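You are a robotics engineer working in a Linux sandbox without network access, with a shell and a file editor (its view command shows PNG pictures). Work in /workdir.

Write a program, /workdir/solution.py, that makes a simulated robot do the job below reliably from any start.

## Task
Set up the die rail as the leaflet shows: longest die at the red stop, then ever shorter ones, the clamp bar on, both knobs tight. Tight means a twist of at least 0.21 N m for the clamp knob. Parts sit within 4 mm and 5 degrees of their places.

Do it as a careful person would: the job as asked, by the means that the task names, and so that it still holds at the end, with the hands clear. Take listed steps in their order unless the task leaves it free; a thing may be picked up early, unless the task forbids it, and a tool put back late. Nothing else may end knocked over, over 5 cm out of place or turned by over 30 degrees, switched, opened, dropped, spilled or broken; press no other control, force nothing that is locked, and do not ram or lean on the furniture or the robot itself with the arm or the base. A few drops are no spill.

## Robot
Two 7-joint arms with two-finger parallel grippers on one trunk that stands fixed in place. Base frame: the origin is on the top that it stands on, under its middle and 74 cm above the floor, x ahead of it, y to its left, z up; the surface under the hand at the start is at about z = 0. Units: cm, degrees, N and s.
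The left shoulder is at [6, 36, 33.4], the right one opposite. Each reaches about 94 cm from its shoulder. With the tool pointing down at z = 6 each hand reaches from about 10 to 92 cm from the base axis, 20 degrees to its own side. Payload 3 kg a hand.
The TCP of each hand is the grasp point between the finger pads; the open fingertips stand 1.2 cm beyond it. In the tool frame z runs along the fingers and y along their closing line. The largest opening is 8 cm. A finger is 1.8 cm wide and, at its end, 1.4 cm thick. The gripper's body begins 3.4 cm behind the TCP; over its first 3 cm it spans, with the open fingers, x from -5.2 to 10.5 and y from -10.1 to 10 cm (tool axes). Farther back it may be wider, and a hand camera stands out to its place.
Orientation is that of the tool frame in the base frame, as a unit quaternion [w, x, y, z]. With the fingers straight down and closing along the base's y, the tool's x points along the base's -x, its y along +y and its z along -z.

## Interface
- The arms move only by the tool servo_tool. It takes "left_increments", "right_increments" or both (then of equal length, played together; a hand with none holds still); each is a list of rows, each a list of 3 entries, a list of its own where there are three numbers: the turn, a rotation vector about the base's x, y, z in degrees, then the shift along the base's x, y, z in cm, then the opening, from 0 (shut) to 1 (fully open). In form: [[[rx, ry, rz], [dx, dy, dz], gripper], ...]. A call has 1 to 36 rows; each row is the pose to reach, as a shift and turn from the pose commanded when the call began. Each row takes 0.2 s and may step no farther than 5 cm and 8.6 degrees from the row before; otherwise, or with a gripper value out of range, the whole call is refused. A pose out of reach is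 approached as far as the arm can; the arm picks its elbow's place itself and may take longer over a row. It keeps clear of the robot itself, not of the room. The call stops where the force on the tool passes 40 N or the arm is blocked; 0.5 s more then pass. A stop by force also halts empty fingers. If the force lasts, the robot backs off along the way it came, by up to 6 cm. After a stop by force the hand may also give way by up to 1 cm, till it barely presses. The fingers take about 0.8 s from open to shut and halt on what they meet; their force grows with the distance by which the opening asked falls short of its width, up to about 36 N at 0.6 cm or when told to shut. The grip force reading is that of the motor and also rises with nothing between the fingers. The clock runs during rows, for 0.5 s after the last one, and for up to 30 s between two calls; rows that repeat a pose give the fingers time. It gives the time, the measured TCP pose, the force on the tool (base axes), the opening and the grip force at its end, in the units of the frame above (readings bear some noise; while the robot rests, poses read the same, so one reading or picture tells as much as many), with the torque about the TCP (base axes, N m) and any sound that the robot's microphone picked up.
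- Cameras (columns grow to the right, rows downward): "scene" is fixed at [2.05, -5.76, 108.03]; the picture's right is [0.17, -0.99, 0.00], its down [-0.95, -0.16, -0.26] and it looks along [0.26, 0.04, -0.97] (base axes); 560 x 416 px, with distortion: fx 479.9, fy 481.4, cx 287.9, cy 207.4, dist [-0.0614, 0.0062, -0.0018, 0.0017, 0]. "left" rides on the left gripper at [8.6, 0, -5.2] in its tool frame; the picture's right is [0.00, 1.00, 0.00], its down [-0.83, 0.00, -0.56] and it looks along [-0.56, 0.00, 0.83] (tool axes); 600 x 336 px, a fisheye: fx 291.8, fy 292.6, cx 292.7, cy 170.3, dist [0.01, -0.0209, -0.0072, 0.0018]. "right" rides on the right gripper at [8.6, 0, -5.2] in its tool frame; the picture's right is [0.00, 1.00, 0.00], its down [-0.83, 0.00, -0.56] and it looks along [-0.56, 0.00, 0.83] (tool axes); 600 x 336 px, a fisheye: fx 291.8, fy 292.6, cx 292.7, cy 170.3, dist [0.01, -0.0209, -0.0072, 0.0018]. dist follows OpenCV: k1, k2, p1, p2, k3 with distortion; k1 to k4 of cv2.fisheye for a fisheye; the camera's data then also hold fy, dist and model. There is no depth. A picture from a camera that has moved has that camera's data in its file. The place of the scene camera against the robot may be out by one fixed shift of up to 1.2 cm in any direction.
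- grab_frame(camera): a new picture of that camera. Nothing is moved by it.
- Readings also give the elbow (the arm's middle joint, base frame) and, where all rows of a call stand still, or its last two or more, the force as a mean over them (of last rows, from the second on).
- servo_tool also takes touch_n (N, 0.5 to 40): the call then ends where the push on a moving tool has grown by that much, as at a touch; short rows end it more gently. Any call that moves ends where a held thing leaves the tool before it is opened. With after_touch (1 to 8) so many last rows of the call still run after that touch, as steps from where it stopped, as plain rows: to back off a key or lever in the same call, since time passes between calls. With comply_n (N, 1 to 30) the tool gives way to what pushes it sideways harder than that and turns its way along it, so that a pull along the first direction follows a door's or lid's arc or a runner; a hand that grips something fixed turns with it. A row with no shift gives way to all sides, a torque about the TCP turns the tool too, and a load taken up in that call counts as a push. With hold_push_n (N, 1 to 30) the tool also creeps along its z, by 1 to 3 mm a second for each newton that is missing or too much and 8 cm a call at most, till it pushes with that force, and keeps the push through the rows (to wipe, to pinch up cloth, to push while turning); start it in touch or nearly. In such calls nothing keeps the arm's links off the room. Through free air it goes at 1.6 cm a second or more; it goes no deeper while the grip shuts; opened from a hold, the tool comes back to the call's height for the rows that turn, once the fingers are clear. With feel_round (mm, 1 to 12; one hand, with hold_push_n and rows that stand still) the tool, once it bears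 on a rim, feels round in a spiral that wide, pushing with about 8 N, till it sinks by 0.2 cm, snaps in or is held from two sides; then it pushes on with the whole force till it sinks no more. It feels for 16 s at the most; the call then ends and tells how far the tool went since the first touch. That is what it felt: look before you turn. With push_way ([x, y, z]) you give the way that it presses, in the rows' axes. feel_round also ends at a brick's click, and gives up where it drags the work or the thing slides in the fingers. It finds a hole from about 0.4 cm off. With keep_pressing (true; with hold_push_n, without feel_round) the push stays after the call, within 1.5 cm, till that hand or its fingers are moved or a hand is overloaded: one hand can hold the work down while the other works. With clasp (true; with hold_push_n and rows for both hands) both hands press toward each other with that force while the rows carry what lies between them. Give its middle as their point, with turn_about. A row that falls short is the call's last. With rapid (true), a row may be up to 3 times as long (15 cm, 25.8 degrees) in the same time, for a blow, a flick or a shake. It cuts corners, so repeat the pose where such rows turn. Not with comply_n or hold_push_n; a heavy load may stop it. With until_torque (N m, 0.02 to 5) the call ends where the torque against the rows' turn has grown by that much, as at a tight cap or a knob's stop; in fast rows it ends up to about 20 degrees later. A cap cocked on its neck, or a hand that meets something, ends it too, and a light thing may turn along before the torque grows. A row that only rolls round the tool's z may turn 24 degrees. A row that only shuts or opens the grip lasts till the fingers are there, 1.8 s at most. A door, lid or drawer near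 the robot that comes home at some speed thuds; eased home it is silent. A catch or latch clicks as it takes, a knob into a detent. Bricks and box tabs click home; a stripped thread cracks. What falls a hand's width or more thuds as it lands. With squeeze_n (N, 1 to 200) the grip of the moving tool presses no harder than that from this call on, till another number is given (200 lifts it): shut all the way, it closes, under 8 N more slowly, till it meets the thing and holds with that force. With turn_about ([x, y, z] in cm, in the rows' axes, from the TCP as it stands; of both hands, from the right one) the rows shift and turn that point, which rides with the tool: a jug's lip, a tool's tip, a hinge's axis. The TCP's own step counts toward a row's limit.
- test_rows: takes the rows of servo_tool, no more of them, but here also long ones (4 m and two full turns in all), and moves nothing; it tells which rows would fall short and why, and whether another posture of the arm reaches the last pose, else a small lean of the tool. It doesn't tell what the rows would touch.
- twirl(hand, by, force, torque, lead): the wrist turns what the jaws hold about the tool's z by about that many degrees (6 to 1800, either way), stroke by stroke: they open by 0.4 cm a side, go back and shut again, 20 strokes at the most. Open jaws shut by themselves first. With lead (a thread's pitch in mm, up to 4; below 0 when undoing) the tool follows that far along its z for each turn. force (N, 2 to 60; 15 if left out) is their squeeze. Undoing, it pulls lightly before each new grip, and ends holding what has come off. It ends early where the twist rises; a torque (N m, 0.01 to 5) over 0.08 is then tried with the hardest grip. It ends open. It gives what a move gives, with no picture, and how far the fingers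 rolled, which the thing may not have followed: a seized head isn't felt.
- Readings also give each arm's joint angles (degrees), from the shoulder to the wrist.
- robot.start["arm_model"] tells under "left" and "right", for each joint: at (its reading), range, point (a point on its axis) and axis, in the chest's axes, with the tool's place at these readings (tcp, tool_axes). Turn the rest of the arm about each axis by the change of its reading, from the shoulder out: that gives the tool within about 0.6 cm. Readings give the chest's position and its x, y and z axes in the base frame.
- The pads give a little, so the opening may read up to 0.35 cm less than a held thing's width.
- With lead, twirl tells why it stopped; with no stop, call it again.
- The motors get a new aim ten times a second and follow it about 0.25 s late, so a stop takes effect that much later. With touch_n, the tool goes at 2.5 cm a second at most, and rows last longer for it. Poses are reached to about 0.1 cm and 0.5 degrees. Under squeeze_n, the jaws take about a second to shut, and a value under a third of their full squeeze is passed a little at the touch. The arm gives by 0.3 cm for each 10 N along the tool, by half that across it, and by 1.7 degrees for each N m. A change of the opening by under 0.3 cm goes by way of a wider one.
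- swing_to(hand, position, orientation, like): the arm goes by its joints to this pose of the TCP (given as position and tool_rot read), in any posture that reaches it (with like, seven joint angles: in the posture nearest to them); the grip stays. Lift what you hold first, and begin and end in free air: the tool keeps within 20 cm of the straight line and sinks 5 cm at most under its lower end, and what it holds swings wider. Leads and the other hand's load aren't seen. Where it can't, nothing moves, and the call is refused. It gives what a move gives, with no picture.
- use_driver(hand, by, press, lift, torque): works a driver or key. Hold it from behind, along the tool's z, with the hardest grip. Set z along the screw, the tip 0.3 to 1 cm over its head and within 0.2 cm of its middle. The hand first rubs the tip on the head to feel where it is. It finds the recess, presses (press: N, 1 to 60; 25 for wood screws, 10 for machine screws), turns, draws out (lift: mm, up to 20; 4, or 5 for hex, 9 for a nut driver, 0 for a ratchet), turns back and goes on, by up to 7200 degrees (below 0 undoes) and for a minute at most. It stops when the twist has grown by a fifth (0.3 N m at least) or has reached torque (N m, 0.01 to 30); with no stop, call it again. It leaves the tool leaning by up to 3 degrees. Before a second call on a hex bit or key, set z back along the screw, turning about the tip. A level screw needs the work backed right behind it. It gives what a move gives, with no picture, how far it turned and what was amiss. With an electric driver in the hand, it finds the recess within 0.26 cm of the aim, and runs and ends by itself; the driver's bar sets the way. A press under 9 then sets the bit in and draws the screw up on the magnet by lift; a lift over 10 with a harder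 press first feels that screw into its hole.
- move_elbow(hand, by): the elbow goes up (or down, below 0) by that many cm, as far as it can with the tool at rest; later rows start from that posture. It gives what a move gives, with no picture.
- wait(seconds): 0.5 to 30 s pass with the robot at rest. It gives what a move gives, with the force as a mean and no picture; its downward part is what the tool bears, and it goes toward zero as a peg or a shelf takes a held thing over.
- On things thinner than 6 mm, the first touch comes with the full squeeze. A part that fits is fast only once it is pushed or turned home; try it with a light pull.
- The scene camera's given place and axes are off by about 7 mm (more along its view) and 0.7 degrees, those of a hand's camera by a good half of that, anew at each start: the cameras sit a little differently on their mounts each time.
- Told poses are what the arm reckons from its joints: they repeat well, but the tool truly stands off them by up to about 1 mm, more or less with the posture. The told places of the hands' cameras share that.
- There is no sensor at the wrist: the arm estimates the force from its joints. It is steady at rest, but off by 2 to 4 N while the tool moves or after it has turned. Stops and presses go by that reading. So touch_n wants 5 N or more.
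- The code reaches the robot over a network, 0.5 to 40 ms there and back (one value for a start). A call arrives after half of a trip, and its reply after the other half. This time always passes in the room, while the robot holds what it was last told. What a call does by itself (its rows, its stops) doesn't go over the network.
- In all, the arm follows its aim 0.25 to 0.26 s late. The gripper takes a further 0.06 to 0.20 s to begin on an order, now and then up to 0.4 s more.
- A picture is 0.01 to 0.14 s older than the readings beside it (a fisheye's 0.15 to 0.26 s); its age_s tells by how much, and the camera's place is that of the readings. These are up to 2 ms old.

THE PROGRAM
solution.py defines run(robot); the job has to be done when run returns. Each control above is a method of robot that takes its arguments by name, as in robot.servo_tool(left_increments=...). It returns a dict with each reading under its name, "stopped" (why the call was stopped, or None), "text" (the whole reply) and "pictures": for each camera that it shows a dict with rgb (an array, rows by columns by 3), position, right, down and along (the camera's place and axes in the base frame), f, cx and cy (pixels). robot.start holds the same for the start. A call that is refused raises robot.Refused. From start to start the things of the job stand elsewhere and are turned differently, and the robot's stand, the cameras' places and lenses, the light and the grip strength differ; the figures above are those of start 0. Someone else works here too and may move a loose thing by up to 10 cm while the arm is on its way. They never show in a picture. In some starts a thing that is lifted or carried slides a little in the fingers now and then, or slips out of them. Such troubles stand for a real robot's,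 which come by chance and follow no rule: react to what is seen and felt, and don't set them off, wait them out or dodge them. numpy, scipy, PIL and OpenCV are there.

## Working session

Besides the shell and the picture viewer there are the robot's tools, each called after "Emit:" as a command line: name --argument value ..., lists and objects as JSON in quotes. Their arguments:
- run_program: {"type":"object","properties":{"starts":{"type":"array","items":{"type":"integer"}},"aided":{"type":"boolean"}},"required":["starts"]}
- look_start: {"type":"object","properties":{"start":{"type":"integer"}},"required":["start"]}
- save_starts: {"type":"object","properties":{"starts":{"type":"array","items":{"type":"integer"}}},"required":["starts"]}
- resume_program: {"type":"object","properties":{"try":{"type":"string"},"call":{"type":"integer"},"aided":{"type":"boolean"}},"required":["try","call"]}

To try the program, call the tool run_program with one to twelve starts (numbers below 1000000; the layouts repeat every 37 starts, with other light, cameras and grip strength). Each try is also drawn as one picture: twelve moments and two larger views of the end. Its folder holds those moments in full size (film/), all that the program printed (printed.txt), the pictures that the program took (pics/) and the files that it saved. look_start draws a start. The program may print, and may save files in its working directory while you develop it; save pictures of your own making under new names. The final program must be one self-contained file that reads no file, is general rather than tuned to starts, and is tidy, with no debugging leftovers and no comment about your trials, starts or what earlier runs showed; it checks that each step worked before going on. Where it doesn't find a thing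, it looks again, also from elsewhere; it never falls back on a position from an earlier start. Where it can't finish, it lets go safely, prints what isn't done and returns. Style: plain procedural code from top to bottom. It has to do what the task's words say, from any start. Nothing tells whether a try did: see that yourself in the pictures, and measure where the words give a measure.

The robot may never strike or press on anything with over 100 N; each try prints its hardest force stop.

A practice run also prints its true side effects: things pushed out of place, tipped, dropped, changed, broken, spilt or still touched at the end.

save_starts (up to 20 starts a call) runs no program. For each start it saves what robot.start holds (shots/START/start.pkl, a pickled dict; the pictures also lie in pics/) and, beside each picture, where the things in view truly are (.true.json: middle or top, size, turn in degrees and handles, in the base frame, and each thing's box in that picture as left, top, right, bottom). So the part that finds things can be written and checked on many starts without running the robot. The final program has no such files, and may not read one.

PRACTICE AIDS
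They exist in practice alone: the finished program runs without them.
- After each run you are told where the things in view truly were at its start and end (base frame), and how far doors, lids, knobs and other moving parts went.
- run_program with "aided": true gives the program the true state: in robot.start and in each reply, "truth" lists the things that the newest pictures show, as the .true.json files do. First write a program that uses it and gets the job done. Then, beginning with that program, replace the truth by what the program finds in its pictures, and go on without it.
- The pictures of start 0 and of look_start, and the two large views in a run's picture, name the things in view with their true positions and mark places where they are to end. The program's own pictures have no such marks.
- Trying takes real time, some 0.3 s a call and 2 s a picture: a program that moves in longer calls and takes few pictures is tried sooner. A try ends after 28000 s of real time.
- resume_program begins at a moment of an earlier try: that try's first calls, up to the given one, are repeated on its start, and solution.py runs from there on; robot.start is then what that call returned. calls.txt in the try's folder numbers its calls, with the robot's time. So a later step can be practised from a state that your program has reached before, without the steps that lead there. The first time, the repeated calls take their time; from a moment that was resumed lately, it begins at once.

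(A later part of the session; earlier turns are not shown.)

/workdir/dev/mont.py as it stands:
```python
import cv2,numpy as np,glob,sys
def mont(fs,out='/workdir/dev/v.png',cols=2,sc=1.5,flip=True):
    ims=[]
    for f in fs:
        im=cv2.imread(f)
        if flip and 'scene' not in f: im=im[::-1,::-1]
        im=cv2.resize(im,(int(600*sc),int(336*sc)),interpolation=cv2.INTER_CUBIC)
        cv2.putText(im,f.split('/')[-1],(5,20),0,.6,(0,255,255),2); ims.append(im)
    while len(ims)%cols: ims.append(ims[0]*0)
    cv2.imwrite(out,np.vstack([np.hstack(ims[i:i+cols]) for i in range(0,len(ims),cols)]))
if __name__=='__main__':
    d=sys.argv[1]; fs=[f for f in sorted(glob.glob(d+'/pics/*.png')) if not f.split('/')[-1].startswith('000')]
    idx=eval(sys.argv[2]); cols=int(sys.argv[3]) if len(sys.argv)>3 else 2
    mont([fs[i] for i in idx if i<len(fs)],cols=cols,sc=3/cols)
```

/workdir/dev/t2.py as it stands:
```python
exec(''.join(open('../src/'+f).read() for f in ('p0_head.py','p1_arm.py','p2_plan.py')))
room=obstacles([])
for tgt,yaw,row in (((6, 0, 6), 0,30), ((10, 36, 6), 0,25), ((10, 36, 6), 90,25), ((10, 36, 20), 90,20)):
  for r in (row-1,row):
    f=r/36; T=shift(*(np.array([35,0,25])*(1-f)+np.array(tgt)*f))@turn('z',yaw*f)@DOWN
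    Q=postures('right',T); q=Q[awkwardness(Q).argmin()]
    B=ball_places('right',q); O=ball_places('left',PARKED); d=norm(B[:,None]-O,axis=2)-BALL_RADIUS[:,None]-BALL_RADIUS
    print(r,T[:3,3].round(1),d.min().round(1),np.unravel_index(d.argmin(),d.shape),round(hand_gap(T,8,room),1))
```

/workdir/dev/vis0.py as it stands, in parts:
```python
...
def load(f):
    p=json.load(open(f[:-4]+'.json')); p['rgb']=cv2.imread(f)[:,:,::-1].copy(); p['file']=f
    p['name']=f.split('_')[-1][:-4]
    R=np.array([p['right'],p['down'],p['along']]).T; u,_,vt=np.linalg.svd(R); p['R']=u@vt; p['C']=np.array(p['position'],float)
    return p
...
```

Emit:
run_program --starts '[32,33,17,25,22,29]' --aided true

```text
start 32: the program ran to its end; ended at 26 s after 24 calls; force stops 0; side effects: none; picture: runs/008_start32/film.png
truly, at the start (base frame, cm): seventy millimetre die middle [40.2, 37.8, 3.6], turned -72.0 degrees; fifty millimetre die middle [21.5, -25.8, 2.6], turned 160.0 degrees; forty millimetre die middle [20.4, 24.5, 1.3], turned 30.0 degrees; thirty millimetre die middle [39.9, -51.8, 1.3], turned 174.0 degrees; twenty five millimetre die middle [38.7, -16.2, 2.6], turned 142.0 degrees; twenty millimetre die middle [19.0, 29.9, 1.0], turned 42.0 degrees; fifteen millimetre die middle [26.6, -36.2, 2.6], turned -134.0 degrees; clamp bar middle [21.6, 0.8, 0.5], turned -91.0 degrees; clamp knob middle [48.1, 18.7, 1.2], turned 103.0 degrees; clamp knob middle [44.3, 6.2, 1.2], turned -104.0 degrees; die leaflet middle [65.1, -1.5, 13.3], turned -85.0 degrees; die holder middle [40.5, 36.9, 1.1], turned -72.0 degrees; die holder middle [39.7, -36.2, 1.1], turned -64.0 degrees
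truly, at the end (base frame, cm): seventy millimetre die middle [40.2, 37.8, 3.6], turned -72.0 degrees; fifty millimetre die middle [21.5, -25.8, 2.6], turned 160.0 degrees; forty millimetre die middle [20.4, 24.5, 1.3], turned 30.0 degrees; thirty millimetre die middle [39.9, -51.8, 1.3], turned 174.0 degrees; twenty five millimetre die middle [38.7, -16.2, 2.6], turned 142.0 degrees; twenty millimetre die middle [19.0, 29.9, 1.0], turned 42.0 degrees; fifteen millimetre die middle [26.6, -36.2, 2.6], turned -134.0 degrees; clamp bar middle [21.6, 0.8, 0.5], turned -91.0 degrees; clamp knob middle [48.1, 18.7, 1.2], turned 103.0 degrees; clamp knob middle [44.3, 6.2, 1.2], turned -104.0 degrees; die holder middle [39.7, -36.2, 1.1], turned -64.0 degrees

start 33: the program ran to its end; ended at 27 s after 24 calls; force stops 0; side effects: none; picture: runs/008_start33/film.png
truly, at the start (base frame, cm): seventy millimetre die middle [24.7, 38.0, 3.6], turned -108.0 degrees; fifty millimetre die middle [17.2, -23.1, 1.3], turned 160.0 degrees; forty millimetre die middle [48.9, 12.1, 2.6], turned 33.0 degrees; thirty millimetre die middle [32.9, -49.8, 2.6], turned -121.0 degrees; twenty five millimetre die middle [25.8, -24.3, 1.3], turned -85.0 degrees; twenty millimetre die middle [40.8, 43.8, 2.6], turned 86.0 degrees; fifteen millimetre die middle [37.1, -36.5, 3.6], turned -77.0 degrees; clamp bar middle [12.9, 1.9, 0.5], turned 78.0 degrees; clamp knob middle [48.6, -0.6, 1.2], turned -11.0 degrees; clamp knob middle [44.9, -14.1, 1.2], turned 60.0 degrees; die leaflet middle [65.4, -7.6, 13.3], turned -89.0 degrees; die holder middle [36.3, -32.8, 1.1], turned -77.0 degrees; die holder middle [24.4, 37.0, 1.1], turned -108.0 degrees
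truly, at the end (base frame, cm): seventy millimetre die middle [24.7, 38.0, 3.6], turned -108.0 degrees; fifty millimetre die middle [17.2, -23.1, 1.3], turned 160.0 degrees; forty millimetre die middle [48.9, 12.1, 2.6], turned 33.0 degrees; thirty millimetre die middle [32.9, -49.8, 2.6], turned -121.0 degrees; twenty five millimetre die middle [25.8, -24.3, 1.3], turned -85.0 degrees; twenty millimetre die middle [40.8, 43.8, 2.6], turned 86.0 degrees; fifteen millimetre die middle [37.1, -36.5, 3.6], turned -77.0 degrees; clamp bar middle [12.9, 1.9, 0.5], turned 78.0 degrees; clamp knob middle [48.6, -0.6, 1.2], turned -11.0 degrees; clamp knob middle [44.9, -14.1, 1.2], turned 60.0 degrees

start 17: the program ran to its end; ended at 28 s after 24 calls; force stops 0; side effects: none; picture: runs/008_start17/film.png
truly, at the start (base frame, cm): seventy millimetre die middle [40.3, 35.1, 1.3], turned -71.0 degrees; fifty millimetre die middle [33.7, -33.7, 2.6], turned -144.0 degrees; forty millimetre die middle [45.5, 18.3, 2.6], turned 80.0 degrees; thirty millimetre die middle [41.3, -46.0, 3.6], turned -94.0 degrees; twenty millimetre die middle [37.9, 50.2, 2.6], turned -128.0 degrees; fifteen millimetre die middle [41.7, -40.7, 3.6], turned -94.0 degrees; clamp knob middle [45.5, 1.6, 1.2], turned -102.0 degrees; clamp knob middle [40.8, -4.7, 1.2], turned 94.0 degrees; die leaflet middle [60.0, 8.9, 13.3], turned -94.0 degrees; die holder middle [42.0, -37.0, 1.1], turned -94.0 degrees; die holder middle [32.4, 32.7, 1.1], turned -83.0 degrees
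truly, at the end (base frame, cm): seventy millimetre die middle [40.3, 35.1, 1.3], turned -71.0 degrees; fifty millimetre die middle [33.7, -33.7, 2.6], turned -144.0 degrees; forty millimetre die middle [45.5, 18.3, 2.6], turned 80.0 degrees; thirty millimetre die middle [41.3, -46.0, 3.6], turned -94.0 degrees; twenty five millimetre die middle [24.8, -21.0, 2.6], turned 47.0 degrees; twenty millimetre die middle [37.9, 50.2, 2.6], turned -128.0 degrees; fifteen millimetre die middle [41.7, -40.7, 3.6], turned -94.0 degrees; clamp bar middle [12.8, 2.9, 0.5], turned 108.0 degrees; clamp knob middle [45.5, 1.6, 1.2], turned -102.0 degrees; clamp knob middle [40.8, -4.7, 1.2], turned 94.0 degrees; die holder middle [42.0, -37.0, 1.1], turned -94.0 degrees

start 25: the program ran to its end; ended at 26 s after 24 calls; force stops 0; side effects: none; picture: runs/008_start25/film.png
truly, at the start (base frame, cm): seventy millimetre die middle [35.8, 34.4, 3.6], turned -85.0 degrees; fifty millimetre die middle [35.0, -36.0, 3.6], turned -90.0 degrees; forty millimetre die middle [36.5, 25.9, 3.6], turned -85.0 degrees; thirty millimetre die middle [37.6, -56.3, 2.6], turned 123.0 degrees; twenty five millimetre die middle [22.5, -35.6, 2.6], turned 42.0 degrees; twenty millimetre die middle [23.5, 31.0, 2.6], turned 88.0 degrees; fifteen millimetre die middle [41.7, -40.6, 2.6], turned 77.0 degrees; clamp bar middle [21.4, -11.2, 0.5], turned -93.0 degrees; clamp knob middle [41.6, -11.4, 1.2], turned -64.0 degrees; clamp knob middle [45.2, -23.1, 1.2], turned 164.0 degrees; die leaflet middle [60.9, 1.6, 13.3], turned -84.0 degrees; die holder middle [35.0, -38.5, 1.1], turned -90.0 degrees; die holder middle [35.9, 33.4, 1.1], turned -85.0 degrees
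truly, at the end (base frame, cm): seventy millimetre die middle [35.8, 34.4, 3.6], turned -85.0 degrees; fifty millimetre die middle [35.0, -36.0, 3.6], turned -90.0 degrees; forty millimetre die middle [36.5, 25.9, 3.6], turned -85.0 degrees; thirty millimetre die middle [37.6, -56.3, 2.6], turned 123.0 degrees; twenty five millimetre die middle [22.5, -35.6, 2.6], turned 42.0 degrees; twenty millimetre die middle [23.5, 31.0, 2.6], turned 88.0 degrees; fifteen millimetre die middle [41.7, -40.6, 2.6], turned 77.0 degrees; clamp bar middle [21.4, -11.2, 0.5], turned -93.0 degrees; clamp knob middle [41.6, -11.4, 1.2], turned -64.0 degrees; clamp knob middle [45.2, -23.1, 1.2], turned 164.0 degrees; die holder middle [35.0, -38.5, 1.1], turned -90.0 degrees

start 22: the program ran to its end; ended at 26 s after 24 calls; force stops 0; side effects: none; picture: runs/008_start22/film.png
truly, at the start (base frame, cm): seventy millimetre die middle [43.5, 35.6, 3.6], turned -80.0 degrees; fifty millimetre die middle [32.7, -30.1, 2.6], turned 164.0 degrees; forty millimetre die middle [37.3, 11.0, 2.6], turned -103.0 degrees; thirty millimetre die middle [21.5, -27.2, 1.3], turned 144.0 degrees; twenty five millimetre die middle [22.7, -19.8, 2.6], turned -25.0 degrees; twenty millimetre die middle [42.9, 51.7, 1.3], turned -57.0 degrees; fifteen millimetre die middle [41.5, -27.4, 3.6], turned -96.0 degrees; clamp bar middle [16.6, -3.5, 0.5], turned -96.0 degrees; clamp knob middle [44.8, 11.8, 1.2], turned -162.0 degrees; clamp knob middle [38.6, 0.9, 1.2], turned -57.0 degrees; die leaflet middle [60.2, 9.8, 13.3], turned -89.0 degrees; die holder middle [43.7, 34.6, 1.1], turned -80.0 degrees; die holder middle [41.9, -23.7, 1.1], turned -96.0 degrees
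truly, at the end (base frame, cm): seventy millimetre die middle [43.5, 35.6, 3.6], turned -80.0 degrees; fifty millimetre die middle [32.7, -30.1, 2.6], turned 164.0 degrees; forty millimetre die middle [37.3, 11.0, 2.6], turned -103.0 degrees; thirty millimetre die middle [21.5, -27.2, 1.3], turned 144.0 degrees; twenty five millimetre die middle [22.7, -19.8, 2.6], turned -25.0 degrees; twenty millimetre die middle [42.9, 51.7, 1.3], turned -57.0 degrees; fifteen millimetre die middle [41.5, -27.4, 3.6], turned -96.0 degrees; clamp bar middle [16.6, -3.5, 0.5], turned -96.0 degrees; clamp knob middle [44.8, 11.8, 1.2], turned -162.0 degrees; clamp knob middle [38.6, 0.9, 1.2], turned -57.0 degrees

start 29: the program ran to its end; ended at 24 s after 24 calls; force stops 0; side effects: none; picture: runs/008_start29/film.png
truly, at the start (base frame, cm): seventy millimetre die middle [41.2, 6.1, 3.6], turned -78.0 degrees; fifty millimetre die middle [22.1, -49.9, 2.6], turned -96.0 degrees; forty millimetre die middle [23.4, 3.0, 2.6], turned 36.0 degrees; thirty millimetre die middle [17.3, -68.4, 2.6], turned 157.0 degrees; twenty five millimetre die middle [35.2, -43.0, 3.6], turned -89.0 degrees; twenty millimetre die middle [21.4, 11.3, 2.6], turned 64.0 degrees; fifteen millimetre die middle [21.7, -61.5, 2.6], turned -68.0 degrees; clamp bar middle [15.5, -13.4, 0.5], turned 91.0 degrees; clamp knob middle [39.0, -22.7, 1.2], turned 82.0 degrees; clamp knob middle [44.2, -38.6, 1.2], turned 46.0 degrees; die leaflet middle [59.7, -27.0, 13.3], turned -88.0 degrees; die holder middle [35.4, -52.3, 1.1], turned -89.0 degrees; die holder middle [41.4, 5.1, 1.1], turned -78.0 degrees
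truly, at the end (base frame, cm): seventy millimetre die middle [41.2, 6.1, 3.6], turned -78.0 degrees; fifty millimetre die middle [22.1, -49.9, 2.6], turned -96.0 degrees; forty millimetre die middle [23.4, 3.0, 2.6], turned 36.0 degrees; thirty millimetre die middle [17.3, -68.4, 2.6], turned 157.0 degrees; twenty five millimetre die middle [35.2, -43.0, 3.6], turned -89.0 degrees; twenty millimetre die middle [21.4, 11.3, 2.6], turned 64.0 degrees; fifteen millimetre die middle [21.7, -61.5, 2.6], turned -68.0 degrees; clamp bar middle [15.5, -13.4, 0.5], turned 91.0 degrees; clamp knob middle [39.0, -22.7, 1.2], turned 82.0 degrees; clamp knob middle [44.2, -38.6, 1.2], turned 46.0 degrees; die holder middle [35.4, -52.3, 1.1], turned -89.0 degrees
```

```bash
cd /workdir/dev; sed -i 's/hand_gap(T,8,room).round(1)/round(hand_gap(T,8,room),1)/' t2.py; python3 t2.py; ls ../src . ../runs; cat > common.py <<'E'
import pickle,glob,json,sys,time
def parts(*names): return ''.join(open('/workdir/src/'+n).read() for n in names)
def snaps(d):
    import cv2
    out=[]
    for f in sorted(glob.glob(d+'/s[0-9]*.pkl')):
        s=pickle.load(open(f,'rb')); s['pic']['rgb']=cv2.imdecode(s['pic']['rgb'],1); s['file']=f; out.append(s)
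    return out
E
python3 mont.py ../runs/008_start32 "range(10)" 3
```

```text
29 [11.6  0.   9.7] 16.8 (np.int64(29), np.int64(7)) 0.5
30 [10.8  0.   9.2] 16.9 (np.int64(29), np.int64(7)) -0.0
24 [18.3 24.  12.3] 1.2 (np.int64(27), np.int64(7)) 4.0
25 [17.6 25.  11.8] 0.3 (np.int64(27), np.int64(7)) 4.0
24 [18.3 24.  12.3] 0.3 (np.int64(29), np.int64(5)) 4.0
25 [17.6 25.  11.8] -0.5 (np.int64(29), np.int64(5)) 4.0
19 [21.8 19.  22.4] 1.1 (np.int64(33), np.int64(7)) 4.0
20 [21.1 20.  22.2] 0.0 (np.int64(33), np.int64(7)) 4.0
.:
dbg.py
e3.py
g.pkl
g2.pkl
grid.png
kin.py
lib0.py
lib1.py
meas.py
meas2.py
meas3.py
mont.py
s0.png
s1.png
t1.py
t2.py
tab.py
v.png
vis0.py

../runs:
002_start1
004_start0
005_start0
006_start0
007_start0
008_start17
008_start22
008_start25
008_start29
008_start32
008_start33

../src:
p0_head.py
p1_arm.py
p2_plan.py
```

View /workdir/dev/v.png

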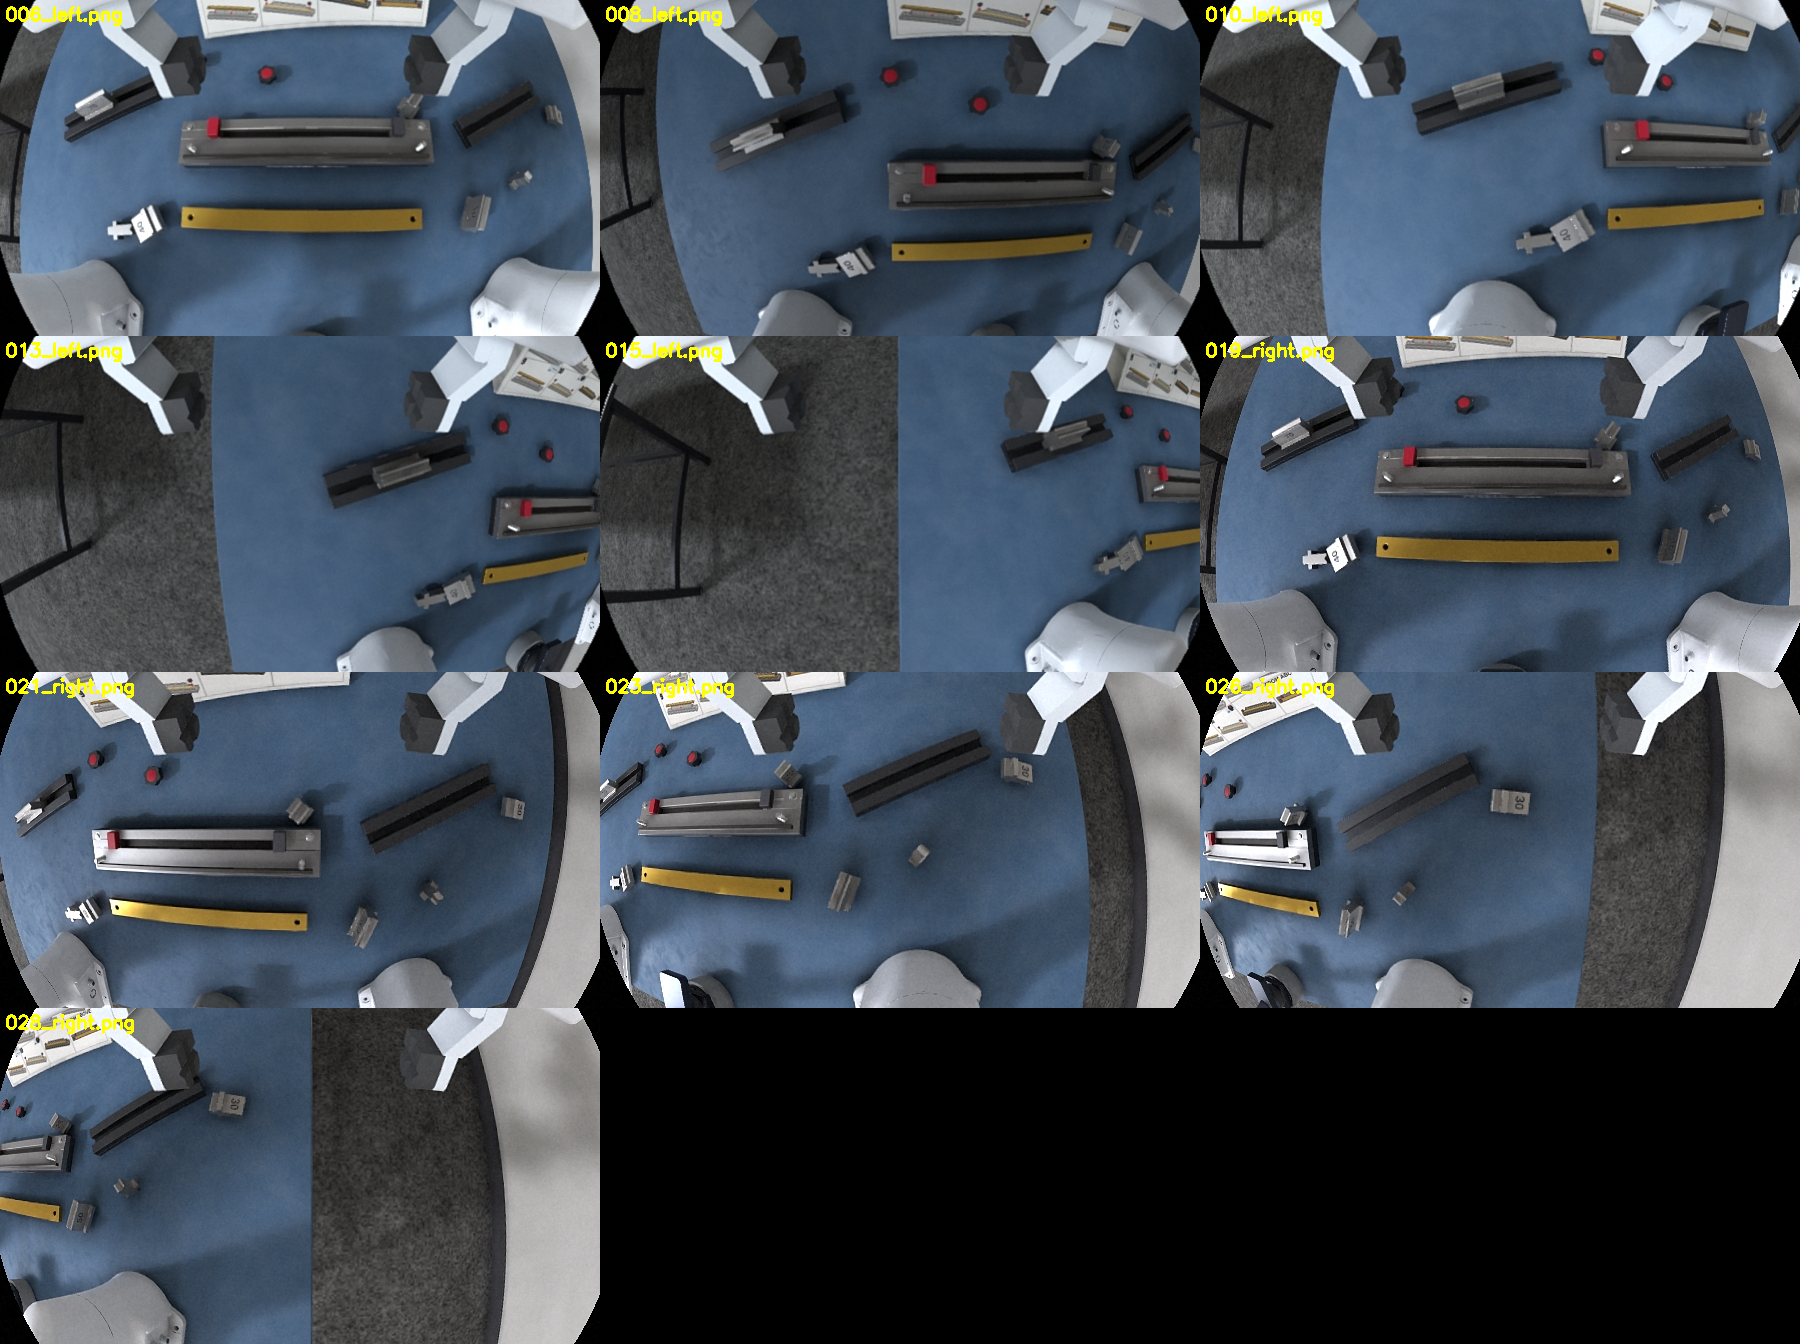

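```bash
cd /workdir/dev; cat > t3.py <<'E'
from common import *
import numpy as np,cv2
rows=[]
for d,i in (('008_start32',7),('008_start17',7),('008_start25',2),('008_start33',1),('008_start22',6),('008_start29',8)):
    s=snaps('../runs/'+d)[i]; im=cv2.GaussianBlur(s['pic']['rgb'].astype(np.float32),(0,0),.6)
    b=(im[...,2]-im[...,0])/(im[...,2]+im[...,0]+6); t=np.median(b[b>.12]); v=im.mean(2)/np.median(im.mean(2)[b>.12])
    print(d,t,np.median(im[b>.12],0),np.percentile(b[b>.12],[5,25,75,95]).round(2))
    f=lambda a:cv2.applyColorMap(np.clip(a*255,0,255).astype(np.uint8),cv2.COLORMAP_JET)
    rows.append(np.hstack([s['pic']['rgb'][:,:,::-1],f((b/t+.25)/1.5),f(v/2)])[:260])
cv2.imwrite('v.png',np.vstack(rows))
E
python3 t3.py
```

```text
008_start32 0.23401096 [ 64.54226  83.83206 106.45502] [0.19 0.22 0.25 0.26]
008_start17 0.20083405 [57.55011 71.83401 88.58134] [0.17 0.19 0.21 0.23]
008_start25 0.21992774 [ 68.824135  88.003815 110.13386 ] [0.19 0.21 0.23 0.24]
008_start33 0.14645487 [71.54707 84.38374 98.08051] [0.12 0.14 0.16 0.17]
008_start22 0.197252 [55.743446 69.764404 85.318924] [0.15 0.18 0.21 0.23]
008_start29 0.19975509 [59.60873  73.287796 91.21764 ] [0.16 0.19 0.21 0.22]
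```

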